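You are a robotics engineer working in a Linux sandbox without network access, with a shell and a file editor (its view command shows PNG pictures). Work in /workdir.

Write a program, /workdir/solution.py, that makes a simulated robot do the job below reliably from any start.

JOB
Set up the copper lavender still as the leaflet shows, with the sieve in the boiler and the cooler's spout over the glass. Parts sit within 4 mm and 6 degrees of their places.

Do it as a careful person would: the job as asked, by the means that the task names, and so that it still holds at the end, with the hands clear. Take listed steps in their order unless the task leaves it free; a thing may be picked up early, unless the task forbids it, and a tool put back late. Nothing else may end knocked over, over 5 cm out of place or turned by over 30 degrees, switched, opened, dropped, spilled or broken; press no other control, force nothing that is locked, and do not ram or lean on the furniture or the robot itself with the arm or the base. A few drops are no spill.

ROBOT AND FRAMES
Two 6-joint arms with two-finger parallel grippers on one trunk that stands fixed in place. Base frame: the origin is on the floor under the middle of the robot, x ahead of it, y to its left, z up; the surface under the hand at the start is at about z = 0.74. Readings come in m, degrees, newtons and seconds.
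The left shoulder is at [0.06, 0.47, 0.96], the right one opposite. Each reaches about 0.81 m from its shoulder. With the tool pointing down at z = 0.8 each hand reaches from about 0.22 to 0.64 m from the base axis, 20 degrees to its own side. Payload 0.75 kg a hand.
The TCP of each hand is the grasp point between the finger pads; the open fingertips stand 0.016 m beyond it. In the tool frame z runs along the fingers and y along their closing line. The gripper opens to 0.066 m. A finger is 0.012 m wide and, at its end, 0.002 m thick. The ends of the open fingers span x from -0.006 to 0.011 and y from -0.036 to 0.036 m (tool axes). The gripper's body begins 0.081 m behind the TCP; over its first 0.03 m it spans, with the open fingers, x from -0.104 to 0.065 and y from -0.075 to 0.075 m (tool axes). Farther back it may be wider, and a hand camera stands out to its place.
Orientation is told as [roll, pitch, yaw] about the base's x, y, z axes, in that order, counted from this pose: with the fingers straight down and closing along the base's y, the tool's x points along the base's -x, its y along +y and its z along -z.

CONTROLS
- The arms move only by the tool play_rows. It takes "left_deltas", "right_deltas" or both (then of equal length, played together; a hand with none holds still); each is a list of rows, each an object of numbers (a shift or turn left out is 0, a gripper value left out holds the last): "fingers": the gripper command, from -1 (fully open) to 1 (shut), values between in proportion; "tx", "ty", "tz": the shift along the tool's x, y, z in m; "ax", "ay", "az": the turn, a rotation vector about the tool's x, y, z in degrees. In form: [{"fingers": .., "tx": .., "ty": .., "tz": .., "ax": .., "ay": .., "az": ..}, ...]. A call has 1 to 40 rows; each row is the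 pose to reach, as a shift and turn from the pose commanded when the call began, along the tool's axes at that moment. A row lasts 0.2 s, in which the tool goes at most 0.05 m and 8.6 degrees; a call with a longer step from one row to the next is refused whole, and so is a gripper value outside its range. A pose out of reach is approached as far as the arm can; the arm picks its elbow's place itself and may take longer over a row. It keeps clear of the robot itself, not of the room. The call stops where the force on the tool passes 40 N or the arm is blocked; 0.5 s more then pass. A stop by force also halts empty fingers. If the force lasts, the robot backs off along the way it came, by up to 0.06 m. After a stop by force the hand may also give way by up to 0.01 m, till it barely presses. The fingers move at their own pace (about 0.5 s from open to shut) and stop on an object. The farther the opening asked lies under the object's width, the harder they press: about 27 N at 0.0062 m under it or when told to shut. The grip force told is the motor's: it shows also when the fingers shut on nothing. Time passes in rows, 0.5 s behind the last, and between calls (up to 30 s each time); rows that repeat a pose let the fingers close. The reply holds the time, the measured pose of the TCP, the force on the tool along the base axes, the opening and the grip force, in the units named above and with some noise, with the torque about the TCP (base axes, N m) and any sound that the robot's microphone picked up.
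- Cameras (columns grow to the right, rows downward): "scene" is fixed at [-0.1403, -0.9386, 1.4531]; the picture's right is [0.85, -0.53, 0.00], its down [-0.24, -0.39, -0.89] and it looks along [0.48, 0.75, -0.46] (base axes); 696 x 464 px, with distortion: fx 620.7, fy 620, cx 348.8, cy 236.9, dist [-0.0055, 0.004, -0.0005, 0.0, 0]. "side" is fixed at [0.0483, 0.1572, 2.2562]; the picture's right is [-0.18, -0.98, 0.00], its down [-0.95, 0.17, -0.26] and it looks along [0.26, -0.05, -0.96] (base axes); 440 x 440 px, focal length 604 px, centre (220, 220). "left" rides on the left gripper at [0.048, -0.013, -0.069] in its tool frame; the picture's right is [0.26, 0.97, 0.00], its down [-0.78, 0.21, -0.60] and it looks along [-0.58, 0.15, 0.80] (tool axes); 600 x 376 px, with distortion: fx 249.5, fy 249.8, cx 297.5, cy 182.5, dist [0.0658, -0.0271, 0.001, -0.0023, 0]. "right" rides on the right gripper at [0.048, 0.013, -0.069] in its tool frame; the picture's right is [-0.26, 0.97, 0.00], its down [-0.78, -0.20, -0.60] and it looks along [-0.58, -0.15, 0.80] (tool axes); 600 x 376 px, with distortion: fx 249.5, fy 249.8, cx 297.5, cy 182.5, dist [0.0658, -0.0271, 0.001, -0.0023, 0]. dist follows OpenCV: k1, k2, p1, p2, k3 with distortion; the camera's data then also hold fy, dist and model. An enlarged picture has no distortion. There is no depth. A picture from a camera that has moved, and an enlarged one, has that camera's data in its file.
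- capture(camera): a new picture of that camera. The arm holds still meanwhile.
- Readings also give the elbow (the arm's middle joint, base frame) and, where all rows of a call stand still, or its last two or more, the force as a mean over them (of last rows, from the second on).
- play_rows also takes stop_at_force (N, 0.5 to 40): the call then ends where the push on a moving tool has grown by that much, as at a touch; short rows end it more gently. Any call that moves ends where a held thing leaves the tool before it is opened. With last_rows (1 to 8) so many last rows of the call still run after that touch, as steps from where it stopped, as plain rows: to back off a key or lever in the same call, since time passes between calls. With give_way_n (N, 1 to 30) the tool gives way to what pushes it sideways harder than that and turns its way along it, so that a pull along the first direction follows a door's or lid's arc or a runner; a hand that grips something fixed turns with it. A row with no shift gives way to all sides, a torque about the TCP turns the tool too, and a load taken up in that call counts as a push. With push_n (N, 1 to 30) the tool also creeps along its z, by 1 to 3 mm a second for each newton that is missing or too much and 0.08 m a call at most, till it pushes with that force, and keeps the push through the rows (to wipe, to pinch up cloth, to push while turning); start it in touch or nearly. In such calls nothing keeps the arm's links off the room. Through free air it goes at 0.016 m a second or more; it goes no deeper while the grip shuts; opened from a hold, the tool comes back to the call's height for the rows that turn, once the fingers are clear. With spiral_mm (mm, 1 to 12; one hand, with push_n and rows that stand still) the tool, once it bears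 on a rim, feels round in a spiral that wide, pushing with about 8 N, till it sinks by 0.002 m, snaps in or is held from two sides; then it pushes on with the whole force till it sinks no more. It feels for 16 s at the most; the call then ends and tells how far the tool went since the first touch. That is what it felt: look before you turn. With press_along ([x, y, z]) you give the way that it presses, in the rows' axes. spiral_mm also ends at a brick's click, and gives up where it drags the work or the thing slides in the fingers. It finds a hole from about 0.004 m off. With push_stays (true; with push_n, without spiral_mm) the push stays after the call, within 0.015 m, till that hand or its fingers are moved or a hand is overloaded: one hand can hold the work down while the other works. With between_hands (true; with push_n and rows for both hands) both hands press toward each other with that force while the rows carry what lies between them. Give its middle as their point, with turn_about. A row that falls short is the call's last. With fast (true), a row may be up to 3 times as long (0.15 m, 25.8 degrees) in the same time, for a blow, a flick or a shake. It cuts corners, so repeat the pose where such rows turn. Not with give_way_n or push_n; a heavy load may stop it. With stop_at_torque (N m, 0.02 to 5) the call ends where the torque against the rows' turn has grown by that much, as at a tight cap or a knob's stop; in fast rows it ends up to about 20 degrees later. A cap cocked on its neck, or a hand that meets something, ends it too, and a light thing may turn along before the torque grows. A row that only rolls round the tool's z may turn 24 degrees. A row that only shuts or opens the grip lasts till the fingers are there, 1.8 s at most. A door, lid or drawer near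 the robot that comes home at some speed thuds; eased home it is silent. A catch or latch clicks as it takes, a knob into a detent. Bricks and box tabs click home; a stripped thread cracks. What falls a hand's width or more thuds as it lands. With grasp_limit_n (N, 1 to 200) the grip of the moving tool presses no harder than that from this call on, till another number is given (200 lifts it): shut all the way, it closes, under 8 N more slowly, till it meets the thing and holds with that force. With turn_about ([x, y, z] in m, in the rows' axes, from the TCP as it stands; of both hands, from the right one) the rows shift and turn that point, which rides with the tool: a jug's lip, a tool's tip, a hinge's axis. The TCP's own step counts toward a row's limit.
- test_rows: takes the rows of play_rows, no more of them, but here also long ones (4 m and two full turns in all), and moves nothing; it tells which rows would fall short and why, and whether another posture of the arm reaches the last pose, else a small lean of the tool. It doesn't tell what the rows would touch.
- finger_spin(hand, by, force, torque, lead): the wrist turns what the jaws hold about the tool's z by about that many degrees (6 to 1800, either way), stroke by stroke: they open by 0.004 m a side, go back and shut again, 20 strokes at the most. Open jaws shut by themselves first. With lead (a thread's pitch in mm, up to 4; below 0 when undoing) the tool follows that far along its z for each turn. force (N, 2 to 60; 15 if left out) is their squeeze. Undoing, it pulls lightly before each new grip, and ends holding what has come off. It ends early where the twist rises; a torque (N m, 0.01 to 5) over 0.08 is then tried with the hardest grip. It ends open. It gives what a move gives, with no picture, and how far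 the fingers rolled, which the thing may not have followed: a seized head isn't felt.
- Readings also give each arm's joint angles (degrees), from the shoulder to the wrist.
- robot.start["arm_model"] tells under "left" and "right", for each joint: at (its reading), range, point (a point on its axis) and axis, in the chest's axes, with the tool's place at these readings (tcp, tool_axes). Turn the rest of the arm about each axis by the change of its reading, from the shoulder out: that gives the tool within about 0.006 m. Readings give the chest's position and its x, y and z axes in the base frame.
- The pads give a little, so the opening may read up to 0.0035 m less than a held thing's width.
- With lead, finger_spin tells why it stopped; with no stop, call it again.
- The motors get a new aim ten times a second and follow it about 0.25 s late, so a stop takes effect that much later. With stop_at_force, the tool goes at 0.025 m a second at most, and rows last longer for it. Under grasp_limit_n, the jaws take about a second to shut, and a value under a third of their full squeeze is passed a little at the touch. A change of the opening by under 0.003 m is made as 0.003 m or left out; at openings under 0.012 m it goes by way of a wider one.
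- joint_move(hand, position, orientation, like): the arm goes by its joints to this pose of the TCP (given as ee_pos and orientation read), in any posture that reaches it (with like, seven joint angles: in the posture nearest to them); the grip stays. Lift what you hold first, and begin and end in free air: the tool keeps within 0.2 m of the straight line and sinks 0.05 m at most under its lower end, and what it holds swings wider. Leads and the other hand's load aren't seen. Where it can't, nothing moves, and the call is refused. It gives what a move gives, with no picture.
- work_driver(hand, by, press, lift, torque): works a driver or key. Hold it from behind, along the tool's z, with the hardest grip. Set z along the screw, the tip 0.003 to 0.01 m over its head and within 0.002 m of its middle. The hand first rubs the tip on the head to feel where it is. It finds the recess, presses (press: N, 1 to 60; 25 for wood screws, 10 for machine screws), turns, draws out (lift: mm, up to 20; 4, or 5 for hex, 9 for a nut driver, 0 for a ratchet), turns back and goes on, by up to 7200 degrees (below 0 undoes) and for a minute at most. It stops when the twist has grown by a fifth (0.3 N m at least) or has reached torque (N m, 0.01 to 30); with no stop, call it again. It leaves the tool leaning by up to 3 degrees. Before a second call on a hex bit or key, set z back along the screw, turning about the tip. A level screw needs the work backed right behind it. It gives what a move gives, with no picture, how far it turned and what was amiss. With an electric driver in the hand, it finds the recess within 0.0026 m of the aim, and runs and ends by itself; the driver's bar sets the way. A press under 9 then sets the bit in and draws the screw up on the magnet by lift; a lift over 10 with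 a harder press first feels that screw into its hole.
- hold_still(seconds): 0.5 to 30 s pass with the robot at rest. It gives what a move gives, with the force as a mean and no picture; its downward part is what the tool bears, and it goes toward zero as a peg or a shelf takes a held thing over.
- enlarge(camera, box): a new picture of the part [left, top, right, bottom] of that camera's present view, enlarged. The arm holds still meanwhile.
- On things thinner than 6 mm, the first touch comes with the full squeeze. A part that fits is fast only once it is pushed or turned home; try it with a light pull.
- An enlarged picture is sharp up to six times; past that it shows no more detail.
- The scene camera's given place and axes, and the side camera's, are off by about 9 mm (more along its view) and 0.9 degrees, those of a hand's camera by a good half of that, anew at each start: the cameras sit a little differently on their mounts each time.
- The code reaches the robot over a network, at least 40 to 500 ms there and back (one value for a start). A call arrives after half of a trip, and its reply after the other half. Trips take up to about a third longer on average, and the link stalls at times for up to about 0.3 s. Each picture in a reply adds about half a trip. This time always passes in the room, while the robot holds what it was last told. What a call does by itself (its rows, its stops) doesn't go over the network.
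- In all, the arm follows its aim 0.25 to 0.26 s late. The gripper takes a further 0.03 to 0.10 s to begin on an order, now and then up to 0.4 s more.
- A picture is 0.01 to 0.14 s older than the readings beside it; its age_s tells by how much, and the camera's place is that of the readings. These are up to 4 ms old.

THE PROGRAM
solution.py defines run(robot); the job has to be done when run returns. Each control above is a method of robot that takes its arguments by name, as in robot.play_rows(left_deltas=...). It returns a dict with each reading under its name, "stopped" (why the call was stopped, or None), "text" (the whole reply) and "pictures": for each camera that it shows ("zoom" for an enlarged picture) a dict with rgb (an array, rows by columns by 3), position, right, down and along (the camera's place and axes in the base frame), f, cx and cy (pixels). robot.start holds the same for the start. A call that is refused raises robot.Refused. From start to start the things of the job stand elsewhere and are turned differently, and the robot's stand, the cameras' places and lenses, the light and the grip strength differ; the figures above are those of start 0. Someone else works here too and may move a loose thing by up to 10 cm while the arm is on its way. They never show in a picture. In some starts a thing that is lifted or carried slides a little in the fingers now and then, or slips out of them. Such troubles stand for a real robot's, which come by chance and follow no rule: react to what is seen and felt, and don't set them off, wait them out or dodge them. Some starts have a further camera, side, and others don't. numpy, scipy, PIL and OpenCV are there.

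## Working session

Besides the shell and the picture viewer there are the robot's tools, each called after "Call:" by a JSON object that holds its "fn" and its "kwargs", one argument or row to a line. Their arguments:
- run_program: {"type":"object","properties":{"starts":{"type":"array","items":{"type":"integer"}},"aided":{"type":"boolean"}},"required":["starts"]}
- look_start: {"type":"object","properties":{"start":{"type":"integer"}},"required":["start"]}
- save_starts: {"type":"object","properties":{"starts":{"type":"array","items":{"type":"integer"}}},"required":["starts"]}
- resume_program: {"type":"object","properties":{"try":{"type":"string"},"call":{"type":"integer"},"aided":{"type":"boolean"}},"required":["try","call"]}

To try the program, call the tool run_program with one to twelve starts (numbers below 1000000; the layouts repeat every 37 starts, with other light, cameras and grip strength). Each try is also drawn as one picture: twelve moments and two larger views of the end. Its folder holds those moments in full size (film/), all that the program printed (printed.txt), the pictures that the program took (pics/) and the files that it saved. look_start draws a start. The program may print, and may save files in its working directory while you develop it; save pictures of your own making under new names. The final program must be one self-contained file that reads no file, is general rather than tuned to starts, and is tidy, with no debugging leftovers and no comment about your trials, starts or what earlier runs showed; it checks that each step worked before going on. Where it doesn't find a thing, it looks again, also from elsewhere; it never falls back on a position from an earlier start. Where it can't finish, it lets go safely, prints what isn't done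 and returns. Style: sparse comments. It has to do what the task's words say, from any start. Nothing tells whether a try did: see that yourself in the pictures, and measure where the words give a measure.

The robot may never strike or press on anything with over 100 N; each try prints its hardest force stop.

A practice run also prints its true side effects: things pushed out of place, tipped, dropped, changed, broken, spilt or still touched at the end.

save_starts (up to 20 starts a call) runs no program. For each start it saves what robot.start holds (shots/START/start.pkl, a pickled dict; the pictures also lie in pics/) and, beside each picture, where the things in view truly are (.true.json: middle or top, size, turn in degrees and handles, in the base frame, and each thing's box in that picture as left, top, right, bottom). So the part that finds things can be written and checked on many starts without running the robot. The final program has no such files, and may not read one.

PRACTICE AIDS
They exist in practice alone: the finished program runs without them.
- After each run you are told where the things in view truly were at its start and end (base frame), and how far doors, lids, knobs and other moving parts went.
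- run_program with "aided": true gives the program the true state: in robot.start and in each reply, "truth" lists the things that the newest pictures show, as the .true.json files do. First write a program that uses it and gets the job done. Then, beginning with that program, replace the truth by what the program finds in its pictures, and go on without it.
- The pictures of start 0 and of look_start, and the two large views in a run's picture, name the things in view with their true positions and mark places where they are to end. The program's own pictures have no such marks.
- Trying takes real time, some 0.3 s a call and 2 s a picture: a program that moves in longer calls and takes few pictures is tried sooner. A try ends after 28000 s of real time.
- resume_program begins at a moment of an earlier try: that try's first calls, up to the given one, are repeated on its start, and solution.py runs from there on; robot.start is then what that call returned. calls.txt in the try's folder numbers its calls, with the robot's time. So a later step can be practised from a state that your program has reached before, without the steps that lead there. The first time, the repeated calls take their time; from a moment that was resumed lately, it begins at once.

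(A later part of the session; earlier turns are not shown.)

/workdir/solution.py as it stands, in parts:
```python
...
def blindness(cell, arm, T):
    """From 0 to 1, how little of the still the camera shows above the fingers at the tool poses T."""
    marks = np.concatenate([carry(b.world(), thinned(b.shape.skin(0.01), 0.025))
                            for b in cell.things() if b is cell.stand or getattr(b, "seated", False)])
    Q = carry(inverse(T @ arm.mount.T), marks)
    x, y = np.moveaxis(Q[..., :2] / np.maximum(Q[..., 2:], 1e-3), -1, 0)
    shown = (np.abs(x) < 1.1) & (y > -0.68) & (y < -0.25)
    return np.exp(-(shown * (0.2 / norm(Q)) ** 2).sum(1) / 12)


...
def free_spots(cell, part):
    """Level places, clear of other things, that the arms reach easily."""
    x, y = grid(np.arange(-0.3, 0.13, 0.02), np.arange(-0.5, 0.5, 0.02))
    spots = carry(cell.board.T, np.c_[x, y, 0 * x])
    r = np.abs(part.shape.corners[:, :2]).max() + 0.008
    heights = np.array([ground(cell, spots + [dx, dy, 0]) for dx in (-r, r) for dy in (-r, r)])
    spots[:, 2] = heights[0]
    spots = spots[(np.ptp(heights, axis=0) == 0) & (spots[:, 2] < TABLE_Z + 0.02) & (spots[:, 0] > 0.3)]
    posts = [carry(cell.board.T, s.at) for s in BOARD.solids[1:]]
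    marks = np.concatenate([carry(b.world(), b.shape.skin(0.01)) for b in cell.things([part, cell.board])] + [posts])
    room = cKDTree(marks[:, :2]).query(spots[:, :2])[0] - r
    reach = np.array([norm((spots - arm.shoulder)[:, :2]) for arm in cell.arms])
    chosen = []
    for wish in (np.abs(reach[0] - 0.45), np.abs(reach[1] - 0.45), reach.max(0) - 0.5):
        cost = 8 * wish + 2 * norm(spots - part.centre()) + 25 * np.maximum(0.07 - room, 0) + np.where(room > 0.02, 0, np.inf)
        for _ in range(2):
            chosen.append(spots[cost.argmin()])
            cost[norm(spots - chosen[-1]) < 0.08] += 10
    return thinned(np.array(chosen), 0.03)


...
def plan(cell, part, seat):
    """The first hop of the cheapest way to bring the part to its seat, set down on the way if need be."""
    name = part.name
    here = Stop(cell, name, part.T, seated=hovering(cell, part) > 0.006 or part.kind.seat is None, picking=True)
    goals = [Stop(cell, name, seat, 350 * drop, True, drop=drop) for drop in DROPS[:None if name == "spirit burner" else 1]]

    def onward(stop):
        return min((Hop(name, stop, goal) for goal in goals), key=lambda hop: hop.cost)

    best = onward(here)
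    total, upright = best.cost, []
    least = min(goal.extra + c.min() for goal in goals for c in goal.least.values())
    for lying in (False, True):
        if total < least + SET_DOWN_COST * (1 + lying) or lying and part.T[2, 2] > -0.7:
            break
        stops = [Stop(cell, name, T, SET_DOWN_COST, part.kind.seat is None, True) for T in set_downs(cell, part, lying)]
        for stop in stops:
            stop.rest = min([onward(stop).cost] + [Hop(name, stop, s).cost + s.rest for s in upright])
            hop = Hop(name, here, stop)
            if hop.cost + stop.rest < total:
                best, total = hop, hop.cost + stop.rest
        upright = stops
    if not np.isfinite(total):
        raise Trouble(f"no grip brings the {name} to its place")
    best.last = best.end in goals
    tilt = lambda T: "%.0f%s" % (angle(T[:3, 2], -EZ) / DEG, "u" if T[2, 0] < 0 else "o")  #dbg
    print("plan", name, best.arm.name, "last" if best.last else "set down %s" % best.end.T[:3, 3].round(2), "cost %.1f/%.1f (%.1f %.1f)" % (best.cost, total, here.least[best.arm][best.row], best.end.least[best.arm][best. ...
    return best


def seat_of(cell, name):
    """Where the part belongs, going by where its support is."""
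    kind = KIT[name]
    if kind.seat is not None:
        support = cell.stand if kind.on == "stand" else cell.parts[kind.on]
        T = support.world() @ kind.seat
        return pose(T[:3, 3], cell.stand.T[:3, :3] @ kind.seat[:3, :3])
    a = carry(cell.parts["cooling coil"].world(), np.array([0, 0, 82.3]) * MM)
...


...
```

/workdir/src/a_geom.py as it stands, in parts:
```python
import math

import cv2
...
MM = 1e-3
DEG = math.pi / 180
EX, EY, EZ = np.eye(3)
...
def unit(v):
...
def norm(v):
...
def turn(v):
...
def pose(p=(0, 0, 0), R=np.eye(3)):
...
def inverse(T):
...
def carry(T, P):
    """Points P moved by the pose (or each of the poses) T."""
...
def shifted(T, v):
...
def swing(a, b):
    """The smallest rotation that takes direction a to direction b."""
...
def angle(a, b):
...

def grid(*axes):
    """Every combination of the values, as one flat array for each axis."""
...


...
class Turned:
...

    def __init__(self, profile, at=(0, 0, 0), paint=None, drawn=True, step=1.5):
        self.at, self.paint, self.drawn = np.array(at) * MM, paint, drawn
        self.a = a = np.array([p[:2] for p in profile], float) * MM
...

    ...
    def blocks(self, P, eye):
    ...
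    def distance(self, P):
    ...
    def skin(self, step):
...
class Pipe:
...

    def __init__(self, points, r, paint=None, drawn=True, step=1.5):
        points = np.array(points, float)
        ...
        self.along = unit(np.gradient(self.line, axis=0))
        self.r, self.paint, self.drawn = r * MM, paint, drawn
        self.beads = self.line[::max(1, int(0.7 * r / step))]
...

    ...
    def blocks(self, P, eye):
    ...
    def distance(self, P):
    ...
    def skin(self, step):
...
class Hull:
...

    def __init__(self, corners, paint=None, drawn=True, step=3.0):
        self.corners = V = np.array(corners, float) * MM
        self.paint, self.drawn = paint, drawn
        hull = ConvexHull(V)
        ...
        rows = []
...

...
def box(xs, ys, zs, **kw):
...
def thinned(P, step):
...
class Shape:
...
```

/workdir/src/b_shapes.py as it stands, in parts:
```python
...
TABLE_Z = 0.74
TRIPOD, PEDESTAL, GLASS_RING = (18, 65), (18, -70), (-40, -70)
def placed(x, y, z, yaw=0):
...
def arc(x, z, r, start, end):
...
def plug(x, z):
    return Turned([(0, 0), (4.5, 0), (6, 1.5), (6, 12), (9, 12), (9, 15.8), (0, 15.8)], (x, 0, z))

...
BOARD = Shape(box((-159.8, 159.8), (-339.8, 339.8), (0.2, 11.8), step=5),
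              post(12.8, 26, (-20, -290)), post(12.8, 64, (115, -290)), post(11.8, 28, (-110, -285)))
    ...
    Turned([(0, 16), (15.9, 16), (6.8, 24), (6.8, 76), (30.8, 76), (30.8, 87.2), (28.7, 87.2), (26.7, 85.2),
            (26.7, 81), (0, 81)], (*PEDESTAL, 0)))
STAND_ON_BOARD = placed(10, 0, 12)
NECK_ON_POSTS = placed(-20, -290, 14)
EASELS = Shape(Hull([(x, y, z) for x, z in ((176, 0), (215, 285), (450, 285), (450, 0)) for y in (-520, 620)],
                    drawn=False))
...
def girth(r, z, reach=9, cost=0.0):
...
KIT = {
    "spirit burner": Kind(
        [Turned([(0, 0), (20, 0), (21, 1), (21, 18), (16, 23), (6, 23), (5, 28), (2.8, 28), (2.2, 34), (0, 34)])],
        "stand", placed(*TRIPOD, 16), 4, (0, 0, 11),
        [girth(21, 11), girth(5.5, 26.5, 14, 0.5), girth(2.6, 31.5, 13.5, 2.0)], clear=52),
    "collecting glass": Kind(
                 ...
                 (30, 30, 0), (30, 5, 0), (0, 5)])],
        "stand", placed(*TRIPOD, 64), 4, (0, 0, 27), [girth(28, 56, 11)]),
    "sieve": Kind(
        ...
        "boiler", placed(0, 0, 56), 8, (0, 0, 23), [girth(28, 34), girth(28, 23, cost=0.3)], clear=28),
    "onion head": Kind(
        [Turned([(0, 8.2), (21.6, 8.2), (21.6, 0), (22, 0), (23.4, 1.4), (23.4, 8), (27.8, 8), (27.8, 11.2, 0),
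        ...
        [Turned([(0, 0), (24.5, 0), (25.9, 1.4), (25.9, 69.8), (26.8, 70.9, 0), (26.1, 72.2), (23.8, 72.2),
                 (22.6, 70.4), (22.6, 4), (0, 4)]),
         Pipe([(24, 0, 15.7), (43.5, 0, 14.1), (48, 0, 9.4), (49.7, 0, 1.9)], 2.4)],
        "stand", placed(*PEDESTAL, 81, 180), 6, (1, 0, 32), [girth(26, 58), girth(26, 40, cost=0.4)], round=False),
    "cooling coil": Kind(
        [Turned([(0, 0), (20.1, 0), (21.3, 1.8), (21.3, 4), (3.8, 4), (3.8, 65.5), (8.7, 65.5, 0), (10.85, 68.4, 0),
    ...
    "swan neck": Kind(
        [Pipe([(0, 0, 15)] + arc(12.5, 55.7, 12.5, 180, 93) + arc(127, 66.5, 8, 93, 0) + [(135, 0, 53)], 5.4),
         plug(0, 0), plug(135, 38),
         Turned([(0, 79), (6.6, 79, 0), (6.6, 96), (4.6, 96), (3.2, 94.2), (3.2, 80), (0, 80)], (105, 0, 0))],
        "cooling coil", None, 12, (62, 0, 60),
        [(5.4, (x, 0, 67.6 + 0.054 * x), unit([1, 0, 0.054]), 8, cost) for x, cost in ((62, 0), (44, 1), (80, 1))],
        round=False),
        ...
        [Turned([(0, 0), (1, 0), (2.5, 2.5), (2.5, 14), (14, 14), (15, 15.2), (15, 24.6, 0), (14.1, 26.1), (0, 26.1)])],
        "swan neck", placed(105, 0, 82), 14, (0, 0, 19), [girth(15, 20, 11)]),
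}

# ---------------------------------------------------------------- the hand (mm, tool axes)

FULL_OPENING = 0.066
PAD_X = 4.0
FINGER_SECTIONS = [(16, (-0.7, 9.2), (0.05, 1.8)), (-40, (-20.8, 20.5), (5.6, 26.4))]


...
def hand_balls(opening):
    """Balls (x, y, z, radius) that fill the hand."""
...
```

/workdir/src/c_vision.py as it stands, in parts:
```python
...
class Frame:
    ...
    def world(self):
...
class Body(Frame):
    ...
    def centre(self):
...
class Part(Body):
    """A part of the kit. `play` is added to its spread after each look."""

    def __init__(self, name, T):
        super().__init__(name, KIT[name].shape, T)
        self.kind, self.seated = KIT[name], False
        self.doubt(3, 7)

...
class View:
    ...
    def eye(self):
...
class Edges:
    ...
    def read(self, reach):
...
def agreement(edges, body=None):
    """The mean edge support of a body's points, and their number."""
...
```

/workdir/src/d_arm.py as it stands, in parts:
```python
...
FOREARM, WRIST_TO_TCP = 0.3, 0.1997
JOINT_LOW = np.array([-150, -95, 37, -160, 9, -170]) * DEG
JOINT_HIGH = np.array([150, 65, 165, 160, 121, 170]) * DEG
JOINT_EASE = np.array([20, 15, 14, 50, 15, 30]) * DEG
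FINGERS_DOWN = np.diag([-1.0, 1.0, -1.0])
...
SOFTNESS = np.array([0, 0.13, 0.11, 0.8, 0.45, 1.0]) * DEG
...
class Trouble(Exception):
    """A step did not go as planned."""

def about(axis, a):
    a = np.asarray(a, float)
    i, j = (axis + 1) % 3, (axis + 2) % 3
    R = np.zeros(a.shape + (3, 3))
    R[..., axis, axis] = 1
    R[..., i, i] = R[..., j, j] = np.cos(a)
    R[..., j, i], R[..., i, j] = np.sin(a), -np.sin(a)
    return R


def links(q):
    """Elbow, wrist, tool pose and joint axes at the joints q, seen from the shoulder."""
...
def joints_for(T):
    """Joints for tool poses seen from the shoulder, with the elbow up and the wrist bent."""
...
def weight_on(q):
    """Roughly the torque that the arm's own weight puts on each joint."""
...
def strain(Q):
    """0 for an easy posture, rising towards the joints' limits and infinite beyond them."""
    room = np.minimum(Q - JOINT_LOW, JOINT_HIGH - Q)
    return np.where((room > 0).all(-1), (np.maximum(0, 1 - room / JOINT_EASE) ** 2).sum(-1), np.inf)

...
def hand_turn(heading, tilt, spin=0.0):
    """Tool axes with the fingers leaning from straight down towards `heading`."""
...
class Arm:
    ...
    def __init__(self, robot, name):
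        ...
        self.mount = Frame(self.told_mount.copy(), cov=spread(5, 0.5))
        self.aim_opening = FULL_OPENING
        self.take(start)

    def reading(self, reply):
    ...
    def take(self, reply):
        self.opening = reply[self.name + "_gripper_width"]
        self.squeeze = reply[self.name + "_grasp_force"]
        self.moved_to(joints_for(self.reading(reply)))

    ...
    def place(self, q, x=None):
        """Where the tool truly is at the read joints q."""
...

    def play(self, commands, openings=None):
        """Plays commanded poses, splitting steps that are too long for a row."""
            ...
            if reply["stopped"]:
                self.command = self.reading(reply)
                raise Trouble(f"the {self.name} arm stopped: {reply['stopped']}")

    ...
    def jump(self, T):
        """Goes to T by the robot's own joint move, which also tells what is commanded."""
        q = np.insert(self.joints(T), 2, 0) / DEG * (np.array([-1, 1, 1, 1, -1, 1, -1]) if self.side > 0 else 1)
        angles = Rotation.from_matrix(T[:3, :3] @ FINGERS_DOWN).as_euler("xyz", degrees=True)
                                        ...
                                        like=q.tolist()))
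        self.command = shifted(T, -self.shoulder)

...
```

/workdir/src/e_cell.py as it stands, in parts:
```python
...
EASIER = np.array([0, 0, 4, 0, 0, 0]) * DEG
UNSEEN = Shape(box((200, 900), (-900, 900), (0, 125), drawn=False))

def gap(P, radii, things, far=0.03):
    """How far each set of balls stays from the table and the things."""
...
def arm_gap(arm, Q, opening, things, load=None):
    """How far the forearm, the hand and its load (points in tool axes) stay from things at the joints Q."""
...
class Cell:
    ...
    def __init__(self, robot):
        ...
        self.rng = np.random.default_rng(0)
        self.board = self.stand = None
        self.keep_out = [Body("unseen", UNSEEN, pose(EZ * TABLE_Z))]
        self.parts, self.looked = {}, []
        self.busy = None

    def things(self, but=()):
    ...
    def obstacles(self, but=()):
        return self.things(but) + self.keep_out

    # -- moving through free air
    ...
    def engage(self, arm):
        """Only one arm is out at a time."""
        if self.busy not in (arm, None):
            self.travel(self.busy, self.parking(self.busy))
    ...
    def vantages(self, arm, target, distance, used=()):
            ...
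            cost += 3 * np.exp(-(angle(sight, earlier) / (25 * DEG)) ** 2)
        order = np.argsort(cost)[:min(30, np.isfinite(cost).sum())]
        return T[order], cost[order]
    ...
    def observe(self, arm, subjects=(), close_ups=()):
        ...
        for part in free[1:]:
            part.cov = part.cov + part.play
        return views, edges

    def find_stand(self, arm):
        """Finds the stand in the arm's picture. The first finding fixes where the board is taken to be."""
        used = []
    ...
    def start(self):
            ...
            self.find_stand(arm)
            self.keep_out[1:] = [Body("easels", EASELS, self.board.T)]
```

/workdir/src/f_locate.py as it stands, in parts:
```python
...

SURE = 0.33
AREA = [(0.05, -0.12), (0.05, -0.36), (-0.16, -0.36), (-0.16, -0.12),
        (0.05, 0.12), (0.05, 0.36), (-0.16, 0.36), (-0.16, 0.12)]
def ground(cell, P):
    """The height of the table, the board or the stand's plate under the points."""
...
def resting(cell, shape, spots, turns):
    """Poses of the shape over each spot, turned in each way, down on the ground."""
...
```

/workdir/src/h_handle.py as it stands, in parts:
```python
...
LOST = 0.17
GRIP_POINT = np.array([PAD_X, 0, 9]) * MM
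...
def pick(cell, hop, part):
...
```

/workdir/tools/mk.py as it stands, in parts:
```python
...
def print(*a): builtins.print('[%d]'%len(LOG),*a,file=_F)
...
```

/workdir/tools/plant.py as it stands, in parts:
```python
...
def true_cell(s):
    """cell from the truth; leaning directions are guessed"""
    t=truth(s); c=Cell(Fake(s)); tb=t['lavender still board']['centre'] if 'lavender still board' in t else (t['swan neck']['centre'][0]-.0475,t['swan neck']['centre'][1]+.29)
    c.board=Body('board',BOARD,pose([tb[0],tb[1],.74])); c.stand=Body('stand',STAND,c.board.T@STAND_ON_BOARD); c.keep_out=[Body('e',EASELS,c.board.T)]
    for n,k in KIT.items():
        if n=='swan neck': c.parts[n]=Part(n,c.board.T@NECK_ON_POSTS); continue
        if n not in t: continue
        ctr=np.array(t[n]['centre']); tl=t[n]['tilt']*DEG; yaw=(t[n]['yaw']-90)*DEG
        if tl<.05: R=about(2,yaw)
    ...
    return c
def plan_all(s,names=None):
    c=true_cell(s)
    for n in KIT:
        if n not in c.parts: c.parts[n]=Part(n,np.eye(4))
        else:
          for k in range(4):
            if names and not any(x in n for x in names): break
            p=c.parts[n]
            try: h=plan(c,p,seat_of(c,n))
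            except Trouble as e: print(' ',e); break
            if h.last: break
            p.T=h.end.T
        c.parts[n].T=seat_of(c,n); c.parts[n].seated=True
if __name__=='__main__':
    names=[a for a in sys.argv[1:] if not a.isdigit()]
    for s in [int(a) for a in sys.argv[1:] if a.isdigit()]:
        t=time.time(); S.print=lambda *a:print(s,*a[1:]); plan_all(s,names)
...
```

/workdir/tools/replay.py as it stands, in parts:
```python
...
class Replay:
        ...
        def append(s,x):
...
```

```bash
cd /workdir; mkdir -p bak; cp -r src bak/src_011; python - <<'E'
import re
def sub(f,a,b,n=1):
    s=open(f).read(); assert s.count(a)>=1,(f,a); open(f,'w').write(s.replace(a,b) if n==0 else s.replace(a,b,n))
f='src/a_geom.py'
sub(f,'import math\n','import collections\nimport functools\nimport math\n')
sub(f,'''def grid(*axes):''','''def about(axis, a):
    a = np.asarray(a, float)
    i, j = (axis + 1) % 3, (axis + 2) % 3
    R = np.zeros(a.shape + (3, 3))
    R[..., axis, axis] = 1
    R[..., i, i] = R[..., j, j] = np.cos(a)
    R[..., j, i], R[..., i, j] = np.sin(a), -np.sin(a)
    return R


def grid(*axes):''')
sub(f,'(0, 0, 0), paint=None, drawn=True, step=1.5):\n        self.at, self.paint, self.drawn = np.array(at) * MM, paint, drawn','(0, 0, 0), step=1.5):\n        self.at, self.drawn = np.array(at) * MM, True')
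sub(f,'r, paint=None, drawn=True, step=1.5)','r, step=1.5)')
sub(f,'self.r, self.paint, self.drawn = r * MM, paint, drawn','self.r, self.drawn = r * MM, True')
sub(f,'corners, paint=None, drawn=True','corners, drawn=True')
sub(f,'self.paint, self.drawn = paint, drawn','self.drawn = drawn')
f='src/d_arm.py'
s=open(f).read(); i=s.index('def about(axis'); j=s.index('def links('); open(f,'w').write(s[:i]+s[j:])
sub(f,'[-150, -95, 37, -160, 9, -170]','[-150, -95, 25, -160, 9, -170]')
sub(f,'[20, 15, 14, 50, 15, 30]','[20, 15, 25, 50, 15, 30]')
sub(f,'JOINT_EASE = ','JOINT_WEIGHT = np.array([1, 1, 3, 1, 1, 1])\nJOINT_EASE = ')
sub(f,'(np.maximum(0, 1 - room / JOINT_EASE) ** 2).sum(-1)','np.maximum(0, 1 - room / JOINT_EASE) ** 2 @ JOINT_WEIGHT')
sub(f,'self.aim_opening = FULL_OPENING\n','self.aim_opening, self.adrift = FULL_OPENING, False\n')
sub(f,'''        self.squeeze = reply[self.name + "_grasp_force"]\n''','''        self.squeeze = reply[self.name + "_grasp_force"]  #dbg\n''')
sub(f,'''                self.command = self.reading(reply)
                raise''','''                self.command, self.adrift = self.holding_pose(), True
                raise''')
sub(f,'''    def play(self, commands''','''    def holding_pose(self):
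        """The command that keeps the arm where it is."""
        return links(self.q - SOFTNESS * weight_on(self.q) + (self.push[1] + self.push[-1]) / 2)[2]

    def play(self, commands''')
sub(f,'self.command = shifted(T, -self.shoulder)','self.command, self.adrift = shifted(T, -self.shoulder), False')
sub(f,'q = np.insert(self.joints(T), 2, 0) / DEG * (np','q = np.insert(joints_for(shifted(T, -self.shoulder)), 2, 0) / DEG\n        q = q * (np')
f='src/b_shapes.py'
sub(f,'placed(*TRIPOD, 64), 4,','placed(*TRIPOD, 62), 6,')
sub(f,'(26.7, 81), (0, 81)]','(26.7, 80), (0, 80)]')
sub(f,'placed(*PEDESTAL, 81, 180), 6,','placed(*PEDESTAL, 80, 180), 7,')
sub(f,'(22.6, 70.4), (22.6, 4), (0, 4)]','(22.6, 70.4), (22.6, 55, 0), (0, 55)]')
sub(f,'arc(12.5, 55.7, 12.5, 180, 93) + arc(127, 66.5, 8, 93, 0) + [(135, 0, 53)], 5.4)','arc(16, 53.5, 16, 180, 93) + arc(124.7, 65.2, 10.3, 93, 0) + [(135, 0, 53)], 5.8)')
sub(f,'(6.6, 79, 0), (6.6, 96)','(6.7, 79, 0), (6.7, 96)')
sub(f,'(9, 15.8), (0, 15.8)','(9, 16), (0, 16)')
sub(f,'[(5.4, (x, 0, 67.6 + 0.054 * x), unit([1, 0, 0.054])','[(5.8, (x, 0, 68.7 + 0.055 * x), unit([1, 0, 0.055])')
sub(f,'girth(2.6, 31.5, 13.5, 2.0)], clear=52)','girth(2.6, 32, 13.5, 1.5), girth(2.6, 33.5, 12.5, 1.8),\n         girth(2.6, 35, 11.5, 2.1)], clear=52)')
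sub(f,'[girth(15, 20, 11)]','[girth(15, 20, 11), girth(15, 17, 12, 0.7)]')
sub(f,'''"swan neck", placed(105, 0, 82)''','''"swan neck", placed(105, 0, 82)''')
sub(f,'''

# ---------------------------------------------------------------- the hand''','''
# What has to come off before a part can be lifted from its seat.
ABOVE = {"spirit burner": "boiler", "collecting glass": "cooler", "boiler": "sieve", "sieve": "column",
         "column": "onion head", "onion head": "swan neck", "cooler": "cooling coil", "cooling coil": "swan neck",
         "swan neck": "thermometer"}


# ---------------------------------------------------------------- the hand''')
sub(f,'PAD_X = 4.0\n','PAD_X = 4.0\nGRIP_POINT = np.array([PAD_X, 0, 9]) * MM\n')
f='src/c_vision.py'
sub(f,'''"""A part of the kit. `play` is added to its spread after each look."""''','''"""A part of the kit. `play` is added to its spread after each look; `misses` counts the looks in a row
    that should have shown it and did not."""''')
sub(f,'self.kind, self.seated = KIT[name], False\n','self.kind, self.seated, self.misses = KIT[name], False, 0\n')
f='src/e_cell.py'
sub(f,'UNSEEN = Shape(box((200, 900), (-900, 900), (0, 125), drawn=False))','UNSEEN = Body("unseen", Shape(box((200, 900), (-900, 900), (0, 125), drawn=False)), pose(EZ * TABLE_Z))\nLOST, SURE = 0.17, 0.33')
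sub(f,'''        self.board = self.stand = None
        self.keep_out = [Body("unseen", UNSEEN, pose(EZ * TABLE_Z))]
''','''        self.board = self.stand = self.sought = None
''')
sub(f,'''        return self.things(but) + self.keep_out
''','''        """The things, the leaflet's easels, and the room that parts not yet found may take up."""
        easels = [Body("easels", EASELS, self.board.T)] if self.board else []
        unknown = [self.sought or UNSEEN] if len(self.parts) < len(KIT) else []
        return self.things(but) + easels + unknown
''')
sub(f,'''            self.keep_out[1:] = [Body("easels", EASELS, self.board.T)]\n''','')
sub(f,'''        order = np.argsort(cost)[:min(30''','''        for point in target + np.array([(0, 0, 10), (20, 0, 0), (-10, 17, 0), (-10, -17, 0)]) * MM:
            cost += np.any([b.shape.blocks(carry(inverse(b.world()), target - distance * sight),
                                           carry(inverse(b.world()), point)) for b in self.things()], 0)
        order = np.argsort(cost)[:min(30''')
sub(f,'''            part.cov = part.cov + part.play
''','''            part.cov = part.cov + part.play
            support, count = agreement(edges, part)
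            if count > 30:
                part.misses = part.misses + 1 if support < LOST else 0
''')
E
cat > src/g_plan.py <<'E'
# ---------------------------------------------------------------- choosing grips

SET_DOWN_COST, ROLL_COST, DEAD_END_COST = 6.0, 0.25, 40.0
DROPS = [0.0, 0.003, 0.006, 0.009, 0.012, 0.015, 0.019]
AROUND = np.arange(0, 360, 10) * DEG


def wide_for(width):
    return np.minimum(FULL_OPENING, width + 0.028)


class Grips:
    """Ways to hold a part, as tool poses in its frame. The grips of one row differ only by a turn about
    the axis of a round part, so it can be picked by one of them and put down by another."""

    def __init__(self, rows):
        self.G, self.width, self.cost = map(np.array, zip(*rows))


def hand_room(shape, G, opening, back):
    balls = hand_balls(opening)
    batches = (carry(g, balls[:, :3] - EZ * back) for g in np.array_split(G, len(G) // 300 + 1))
    return np.concatenate([(shape.distance(P.reshape(-1, 3)).reshape(P.shape[:2]) - balls[:, 3]).min(1)
                           for P in batches])


@functools.lru_cache(maxsize=None)
def all_grips(kind):
    tilts, rows = np.arange(-170, 190, 5 if kind.round else 10) * DEG, []
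    tilt, heading = grid(tilts, AROUND)
    for radius, middle, axis, reach, cost in kind.grips:
        width, base = 2 * radius * MM, pose(np.array(middle) * MM, swing(EZ, axis))
        G = base @ pose(R=hand_turn(heading, tilt)) @ pose(-np.array([PAD_X, 0, reach]) * MM)
        G = G.reshape(len(tilts), -1, 4, 4) if kind.round else G[:, None]
        G = G[hand_room(kind.shape, G[:, 0], width + 0.002, 0) > 0]
        room = np.min([hand_room(kind.shape, G[:, 0], wide_for(width), back) for back in (0, 0.012, 0.03, 0.05)], 0)
        rows += [(g, width, cost + 2 * max(0, 1 - r / 0.005)) for g, r in zip(G, room) if r > 0.002]
    return Grips(rows)


def present_grip(arm):
    spins = pose(R=about(2, AROUND if arm.held.kind.round else [0]))
    return Grips([(spins @ inverse(arm.held.T), arm.opening + 0.001, 0.0)])


def tightness(clear):
    return np.where(clear > 0.0012, 5 * np.maximum(0, 1 - clear / 0.012) ** 2, np.inf)


def blindness(cell, arm, T):
    """From 0 to 1, how little of the still the camera shows above the fingers at the tool poses T."""
    still = [cell.stand] + [part for part in cell.parts.values() if part.seated]
    marks = np.concatenate([carry(b.world(), thinned(b.shape.skin(0.01), 0.025)) for b in still])
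    Q = carry(inverse(T @ arm.mount.T), marks)
    x, y = np.moveaxis(Q[..., :2] / np.maximum(Q[..., 2:], 1e-3), -1, 0)
    shown = (np.abs(x) < 1.1) & (y > -0.68) & (y < -0.25)
    return np.exp(-(shown * (0.2 / norm(Q)) ** 2).sum(1) / 12)


class Stop:
    """A place among the things where a part lies or may be put. At its seat, it may be let go `drop` above it."""

    def __init__(self, cell, part, T, things, is_seat=False, drop=0.0):
        self.cell, self.kind, self.T, self.things = cell, part.kind, T, things
        self.is_seat, self.drop = is_seat, drop
        self.extra = 350 * drop if is_seat else SET_DOWN_COST
        self.deep = carry(T, part.shape.corners)[:, 2].min() > TABLE_Z + 0.02 or part.kind is NECK
        self.lift = part.kind.clear + 0.015 if self.deep else 0.02
        self.onward, self.known = 0.0, {}

    def costs(self, arm, grips):
        """For each grip, what it costs the arm to pick or put down the part here, and the wrist's roll."""
        if (arm, grips) not in self.known:
            self.known[arm, grips] = [a.reshape(grips.G.shape[:2]) for a in self.work_out(arm, grips)]
        return self.known[arm, grips]

    def work_out(self, arm, grips):
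        T = shifted(self.T, EZ * self.drop)
        tool, width = (T @ grips.G).reshape(-1, 4, 4), np.repeat(grips.width, grips.G.shape[1])
        cost = np.where(tool[:, 2, 2] < 0.15, 0.0, np.inf)
        ways = [(0, 0, 1.0), (0.025, 0, 0.5), (0.055, 0, 0.3), (0, self.lift / 2, 0.5), (0, self.lift, 0.5)]
        joints = np.zeros((len(ways), len(tool), 6))
        for Q, (back, up, weight) in zip(joints, ways):
            live = np.isfinite(cost)
            if live.any():
                Q[live] = arm.joints(shifted(tool[live] @ pose(-EZ * back), EZ * up))
                cost[live] += weight * strain(Q[live]) + 3 * norm(Q[live] - joints[0, live]) ** 2
        for Q, (back, up, weight) in zip(joints, ways):
            opening = width if up else np.minimum(wide_for(width), width + 0.005 + (back / 3 if self.is_seat else 1))
            for w in np.unique(opening):
                live = np.isfinite(cost) & (opening == w)
                if live.any():
                    cost[live] += weight * tightness(arm_gap(arm, Q[live], w, self.things))
        live = np.isfinite(cost)
        if live.any():
            lever = norm((carry(T, self.kind.balance) - carry(tool[live], GRIP_POINT))[:, :2])
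            cost[live] += (lever / 0.035) ** 2
            if self.deep:
                cost[live] += 3 * blindness(self.cell, arm, shifted(tool[live], EZ * self.lift / 2))
        return cost, joints[0, :, 5]

    def least(self):
        grips = all_grips(self.kind)
        return min((self.costs(arm, grips)[0].min(1) + grips.cost).min() for arm in self.cell.arms)


class Hop:
    """The cheapest way to take a part to the stop `end`, from the stop `start` or else from where it is held.
    `total` counts the way onward too."""

    def __init__(self, arms, grips, start, end):
        self.total, self.start, self.end = np.inf, start, end
        for arm in arms:
            a, roll_a = start.costs(arm, grips) if start else (np.zeros((1, 1)), arm.q[None, 5:])
            b, roll_b = end.costs(arm, grips)
            for row in np.nonzero(np.isfinite(a.min(1) + b.min(1)))[0]:
                total = (np.add.outer(a[row], b[row]) + ROLL_COST * np.subtract.outer(roll_a[row], roll_b[row]) ** 2
                         + grips.cost[row] + end.extra + end.onward)
                i, j = np.unravel_index(total.argmin(), total.shape)
                if total[i, j] < self.total:
                    self.total, self.arm, self.width = total[i, j], arm, grips.width[row]
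                    self.grip, self.tool_at_end = grips.G[row, i], end.T @ grips.G[row, j]


def free_spots(cell, part):
    """Level places, clear of other things, that the arms reach easily."""
    x, y = grid(np.arange(-0.22, 0.13, 0.02), np.arange(-0.5, 0.5, 0.02))
    spots = carry(cell.board.T, np.c_[x, y, 0 * x])
    r = np.abs(part.shape.corners - part.shape.centre).max() + 0.008
    heights = np.array([ground(cell, spots + [dx, dy, 0]) for dx in (-r, r) for dy in (-r, r)])
    spots[:, 2] = heights[0]
    spots = spots[(np.ptp(heights, axis=0) == 0) & (spots[:, 2] < TABLE_Z + 0.02)]
    posts = [carry(cell.board.T, s.at) for s in BOARD.solids[1:]]
    marks = np.concatenate([carry(b.world(), b.shape.skin(0.01)) for b in cell.things([part, cell.board])] + [posts])
    room = cKDTree(marks[:, :2]).query(spots[:, :2])[0] - r
    reach = np.array([norm((spots - arm.shoulder)[:, :2]) for arm in cell.arms])
    chosen = []
    for wish in (np.abs(reach[0] - 0.45), np.abs(reach[1] - 0.45), reach.max(0) - 0.5):
        cost = 8 * wish + 2 * norm(spots - part.centre()) + 25 * np.maximum(0.07 - room, 0) + 100 * (room < 0.02)
        for _ in range(2):
            chosen.append(spots[cost.argmin()])
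            cost[norm(spots - chosen[-1]) < 0.08] += 10
    return thinned(np.array(chosen), 0.03)


def set_downs(cell, part, attitude):
    """Poses in which the part can be put down on the way, turned by `attitude` and any yaw."""
    upright = attitude[2, 2] == 1
    if part.kind is NECK and upright:
        return [cell.board.T @ NECK_ON_POSTS]
    turns = about(2, np.arange(0, 360, 360 if upright and part.kind.round else 60) * DEG) @ attitude
    return resting(cell, part.shape, free_spots(cell, part), turns)


def seat_of(cell, name, parts=None):
    """Where the part belongs, going by where its support is."""
    kind, parts = KIT[name], parts or cell.parts
    if kind is not NECK:
        support = cell.stand if kind.on == "stand" else parts[kind.on]
        return pose(carry(support.world(), kind.seat[:3, 3]), cell.stand.T[:3, :3] @ kind.seat[:3, :3])
    a = carry(parts["cooling coil"].world(), np.array([0, 0, 82.3]) * MM)
    b = carry(parts["onion head"].world(), np.array([0, 0, 48.2]) * MM)
    R = about(2, math.atan2(b[1] - a[1], b[0] - a[0]))
    return pose((a + b) / 2 - R @ np.array([67.5, 0, 19]) * MM, R)


def at_its_turn(cell, part):
    """The part's seat, and the obstacles, as they will be once the parts before it are in place."""
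    before = {}
    for name in list(KIT)[:list(KIT).index(part.name)]:
        before[name] = Part(name, seat_of(cell, name, before))
    rest = [b for b in cell.obstacles([part]) if b.name not in before]
    return seat_of(cell, part.name, before), rest + list(before.values())


def hemmed_in(cell, part):
    """Whether the growing still will make a loose part much harder to pick."""
    if norm((part.centre() - cell.stand.centre())[:2]) > 0.22:
        return False
    later = Stop(cell, part, part.T, at_its_turn(cell, part)[1]).least()
    return later > 5 and later > Stop(cell, part, part.T, cell.obstacles([part])).least() + 3


def plan(cell, part, aside=False):
    """The first hop of the cheapest way to bring the part to its seat, set down on the way if need be.
    With `aside` it is to be set down in any case, where it can be fetched from at its turn."""
    now, every = cell.obstacles([part]), all_grips(part.kind)
    seat, things = at_its_turn(cell, part) if aside else (seat_of(cell, part.name), now)
    held = cell.busy.held is part
    here = None if held else Stop(cell, part, part.T, now)
    arms, grips = ([cell.busy], present_grip(cell.busy)) if held else (cell.arms, every)
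    stops = [Stop(cell, part, seat, things, True, drop) for drop in DROPS[:None if part.kind is BURNER else 1]]
    hops = [] if aside else [Hop(arms, grips, here, stop) for stop in stops]
    least = min(stop.least() + stop.extra for stop in stops)
    upside_down = part.world()[2, 2] < -0.3
    for attitude, worth_it in ((np.eye(3), least + SET_DOWN_COST),
                               (about(0, math.pi / 2), least + 2 * SET_DOWN_COST if upside_down else DEAD_END_COST),
                               (part.world()[:3, :3], 1e3 if held else np.inf)):
        if min([hop.total for hop in hops] + [np.inf]) > worth_it:
            further = [Stop(cell, part, T, now + [b for b in things if aside and b not in now])
                       for T in set_downs(cell, part, attitude)]
            for stop in further:
                stop.onward = min([Hop(cell.arms, every, stop, s).total for s in stops] + [DEAD_END_COST])
                hops.append(Hop(arms, grips, here, stop))
            stops += further
    best = min(hops, key=lambda hop: hop.total)
    if not np.isfinite(best.total):
        raise Trouble(f"no grip brings the {part.name} to its place")
    tilt = lambda T: "%.0f%s" % (angle(T[:3, 2], -EZ) / DEG, "u" if T[2, 0] < 0 else "o")  #dbg
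    print("plan", part.name, "held" * held, best.arm.name, "seat" if best.end.is_seat else "set down %s tilt %.0f" % (best.end.T[:3, 3].round(2), angle(best.end.T[:3, 2], EZ) / DEG), "cost %.1f" % best.total, "width %.0f" % (best.width / MM), "tilts", tilt(part.world() @ best.grip), tilt(best.tool_at_end), "drop", best.end.drop, (best.arm.joints(part.world() @ best.grip) / DEG).round()[[2, 5]], (best.arm.joints(best.tool_at_end) / DEG).round()[[2, 5]])  #dbg
    return best
E
python - <<'E'
f='/workdir/src/b_shapes.py'; s=open(f).read()
s=s.replace('''
# What has to come off''','''BURNER, NECK = KIT["spirit burner"], KIT["swan neck"]

# What has to come off''')
open(f,'w').write(s)
f='/workdir/src/f_locate.py'; s=open(f).read()
s=s.replace('SURE = 0.33\n','')
open(f,'w').write(s)
f='/workdir/src/e_cell.py'; s=open(f).read()
s=s.replace('''        self.busy = None
''','''        self.busy = self.arms[0]
''').replace('if self.busy not in (arm, None):','if self.busy is not arm:')
open(f,'w').write(s)
f='/workdir/tools/plant.py'; s=open(f).read()
s=s.replace("; c.keep_out=[Body('e',EASELS,c.board.T)]","")
s=s.replace("        if n not in t: continue\n","        if n not in t: c.parts[n]=Part(n,np.eye(4)); continue\n")
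i=s.index('def plan_all'); j=s.index("if __name__")
s=s[:i]+'''def plan_all(s,names=None):
    c=true_cell(s)
    for n,p in c.parts.items():
        if (not names or any(x in n for x in names)) and hemmed_in(c,p):
            print(s,'HEMMED',n); p.T=plan(c,p,True).end.T
    for n in KIT:
        if c.parts[n].T[2,3]>0:
          for k in range(4):
            if names and not any(x in n for x in names): break
            p=c.parts[n]
            try: h=plan(c,p)
            except Trouble as e: print(s,'FAIL',e); break
            if h.end.is_seat: break
            p.T=h.end.T
        c.parts[n].T=seat_of(c,n); c.parts[n].seated=True
'''+s[j:]
open(f,'w').write(s)
E
cd tools; export OMP_NUM_THREADS=1 OPENBLAS_NUM_THREADS=1; time python plant.py burner 0 1 3 5 9 12 13 14 16 17 18 23 27 28 31 34 35 36; time python plant.py thermo 15 31 27; python plant.py coil 36 15 16
```

```text
0 spirit burner  left seat cost 6.4 width 5 tilts 30u 30u drop 0.006 [89. -0.] [52.  1.]
1 spirit burner  right seat cost 9.0 width 5 tilts 33u 35u drop 0.009 [ 81. -79.] [46.  4.]
3 spirit burner  right seat cost 6.0 width 5 tilts 25u 25u drop 0.0 [98.  6.] [45. -2.]
5 spirit burner  left seat cost 7.5 width 5 tilts 30u 30u drop 0.006 [122. 126.] [51. 17.]
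9 spirit burner  left seat cost 2.7 width 5 tilts 15u 15u drop 0.0 [69. -3.] [55. -3.]
12 spirit burner  left seat cost 4.7 width 5 tilts 20u 20u drop 0.0 [127. -80.] [50. -8.]
13 spirit burner  left seat cost 6.9 width 5 tilts 30u 30u drop 0.006 [92. 78.] [50. 17.]
14 spirit burner  left seat cost 7.3 width 5 tilts 19u 30u drop 0.006 [104. 121.] [51. 17.]
16 spirit burner  right seat cost 6.4 width 5 tilts 33u 25u drop 0.0 [60. -8.] [45. -2.]
17 spirit burner  left seat cost 7.3 width 5 tilts 23u 30u drop 0.006 [106. 117.] [51. 17.]
18 spirit burner  right seat cost 13.3 width 5 tilts 50o 50o drop 0.019 [100.  54.] [ 49. 144.]
23 spirit burner  left seat cost 6.8 width 5 tilts 39u 30u drop 0.006 [65. 17.] [52.  1.]
27 spirit burner  right seat cost 8.3 width 5 tilts 35u 35u drop 0.009 [71. -8.] [46.  3.]
28 spirit burner  left seat cost 7.1 width 5 tilts 25u 30u drop 0.006 [100.  97.] [50. 17.]
31 spirit burner  left seat cost 7.3 width 5 tilts 23u 30u drop 0.006 [107. 118.] [50. 17.]
34 spirit burner  right seat cost 12.7 width 5 tilts 45o 45o drop 0.015 [ 48. 147.] [ 58. 139.]
35 spirit burner  left seat cost 13.5 width 5 tilts 50o 50o drop 0.019 [78. 69.] [ 45. 148.]
36 spirit burner  right seat cost 2.6 width 5 tilts 10u 10u drop 0.0 [104.   2.] [48.  1.]
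15 thermometer  right set down [ 0.32 -0.07  0.75] tilt 90 cost 12.2 width 30 tilts 40o 50u drop 0.0 [132.  26.] [ 83. 133.]
15 thermometer  right seat cost 0.8 width 30 tilts 0o 90u drop 0.0 [88. 84.] [ 55. 106.]
31 thermometer  right set down [0.32 0.09 0.75] tilt 90 cost 12.3 width 30 tilts 40o 50u drop 0.0 [117.  28.] [ 75. 104.]
31 thermometer  left seat cost 1.2 width 30 tilts 5u 95u drop 0.0 [ 93. -89.] [  60. -116.]
27 thermometer  right seat cost 4.0 width 30 tilts 11o 85u drop 0.0 [113. 146.] [ 50. 100.]
36 HEMMED cooling coil
36 cooling coil  right set down [0.45 0.   0.75] tilt 0 cost 7.1 width 22 tilts 35u 35u drop 0.0 [56.  1.] [81.  1.]
36 cooling coil  right seat cost 0.6 width 22 tilts 45o 45o drop 0.0 [71. 87.] [69. 79.]
15 cooling coil  right seat cost 3.7 width 22 tilts 75u 75u drop 0.0 [  62. -121.] [  71. -116.]
16 HEMMED cooling coil
16 cooling coil  right set down [ 0.51 -0.54  0.74] tilt 0 cost 7.9 width 22 tilts 50o 50o drop 0.0 [ 60. 115.] [94. 50.]
16 cooling coil  right seat cost 0.6 width 22 tilts 55o 55o drop 0.0 [94. 47.] [67. 79.]
real	0m37.537s
user	0m36.486s
sys	0m0.991s

real	0m18.916s
user	0m18.630s
sys	0m0.276s
```

```bash
cd /workdir/tools; export OMP_NUM_THREADS=1 OPENBLAS_NUM_THREADS=1; cat > b1.py <<'E'
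from plant import *
c=true_cell(18); g=all_grips(BURNER); seat=seat_of(c,'spirit burner')
for G,w,cost in zip(g.G,g.width,g.cost):
    T=seat@G[18]; t=angle(T[:3,2],-EZ)/DEG
    if w<.02 and 24<t<56:
        out=[]
        for d in (0,3,6,9,12,15,19):
            b=hand_balls(w+.005); out.append(gap(carry(shifted(T,EZ*d*MM),b[:,:3])[None],b[:,3],[c.stand])[0]/MM)
        tips=carry(G[18],np.array([[-.7,0,16],[9.2,0,16]])*MM)/MM
        print('w%.0f %.0f%s cost %.1f'%(w/MM,t,'u' if T[2,0]<0 else 'o',cost),'corner',tips[tips[:,2].argmin()][[0,2]].round(1),np.round(out,1))
E
python b1.py
```

```text
w5 25u cost 1.6 corner [ 3.7 27.5] [ 2.3  4.2  6.5  8.8 10.7 12.9 15.8]
w5 25o cost 1.8 corner [-2.8 28.3] [ 1.6  3.6  6.   8.5 10.4 12.7 15.8]
w5 55o cost 2.1 corner [ 1.  28.6] [ 0.8  2.8  0.2 -1.2 -2.3 -0.2  3.8]
w5 50o cost 2.1 corner [ 0.4 28.5] [ 2.  -0.2 -1.6 -1.9 -0.4  2.6  6.6]
w5 45o cost 2.1 corner [-0.1 28.5] [-1.4 -1.6 -1.5 -0.4  1.9  5.   9. ]
w5 40o cost 2.1 corner [-0.7 28.5] [-1.6 -1.4 -0.4  1.7  4.7  7.5 10.7]
w5 35o cost 2.1 corner [-1.3 28.6] [-1.4 -0.3  1.9  4.2  7.2  9.8 12.8]
w5 30o cost 2.1 corner [-1.8 28.8] [ 0.5  1.9  4.2  6.7  9.3 11.5 14.6]
w5 25o cost 2.1 corner [-2.4 28.9] [ 2.2  4.5  6.5  9.  11.2 13.2 16.4]
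w5 25u cost 2.1 corner [ 2.8 28.7] [ 3.6  5.6  7.9 10.1 12.1 14.4 17.2]
w5 30u cost 2.1 corner [ 2.3 28.5] [ 1.7  3.3  5.6  7.9 10.4 12.4 15.4]
w5 35u cost 2.1 corner [ 1.7 28.3] [-0.2  1.3  3.3  5.8  8.3 10.7 13.7]
w5 40u cost 2.1 corner [ 1.1 28.2] [-2.8 -0.2  1.1  3.3  5.8  8.9 11.8]
```

```bash
cd /workdir/tools; export OMP_NUM_THREADS=1 OPENBLAS_NUM_THREADS=1; sed -i 's/self.extra = 350 \* drop/self.extra = 700 * drop/' ../src/g_plan.py; python plant.py burner 0 1 5 18 27 34 35
```

```text
0 spirit burner  left seat cost 6.7 width 5 tilts 30u 30u drop 0.0 [89. -0.] [52.  1.]
1 spirit burner  right seat cost 10.7 width 5 tilts 33u 35u drop 0.003 [ 81. -79.] [ 45. -15.]
5 spirit burner  left seat cost 7.7 width 5 tilts 30u 30u drop 0.0 [122. 126.] [51. 17.]
18 spirit burner  right seat cost 19.2 width 5 tilts 45o 45o drop 0.012 [99. 63.] [ 41. 154.]
27 spirit burner  right seat cost 10.0 width 5 tilts 35u 35u drop 0.003 [71. -8.] [46.  3.]
34 spirit burner  right seat cost 17.7 width 5 tilts 45o 45o drop 0.012 [ 48. 147.] [ 58. 139.]
35 spirit burner  left seat cost 19.4 width 5 tilts 50o 50o drop 0.015 [78. 69.] [ 45. 148.]
```

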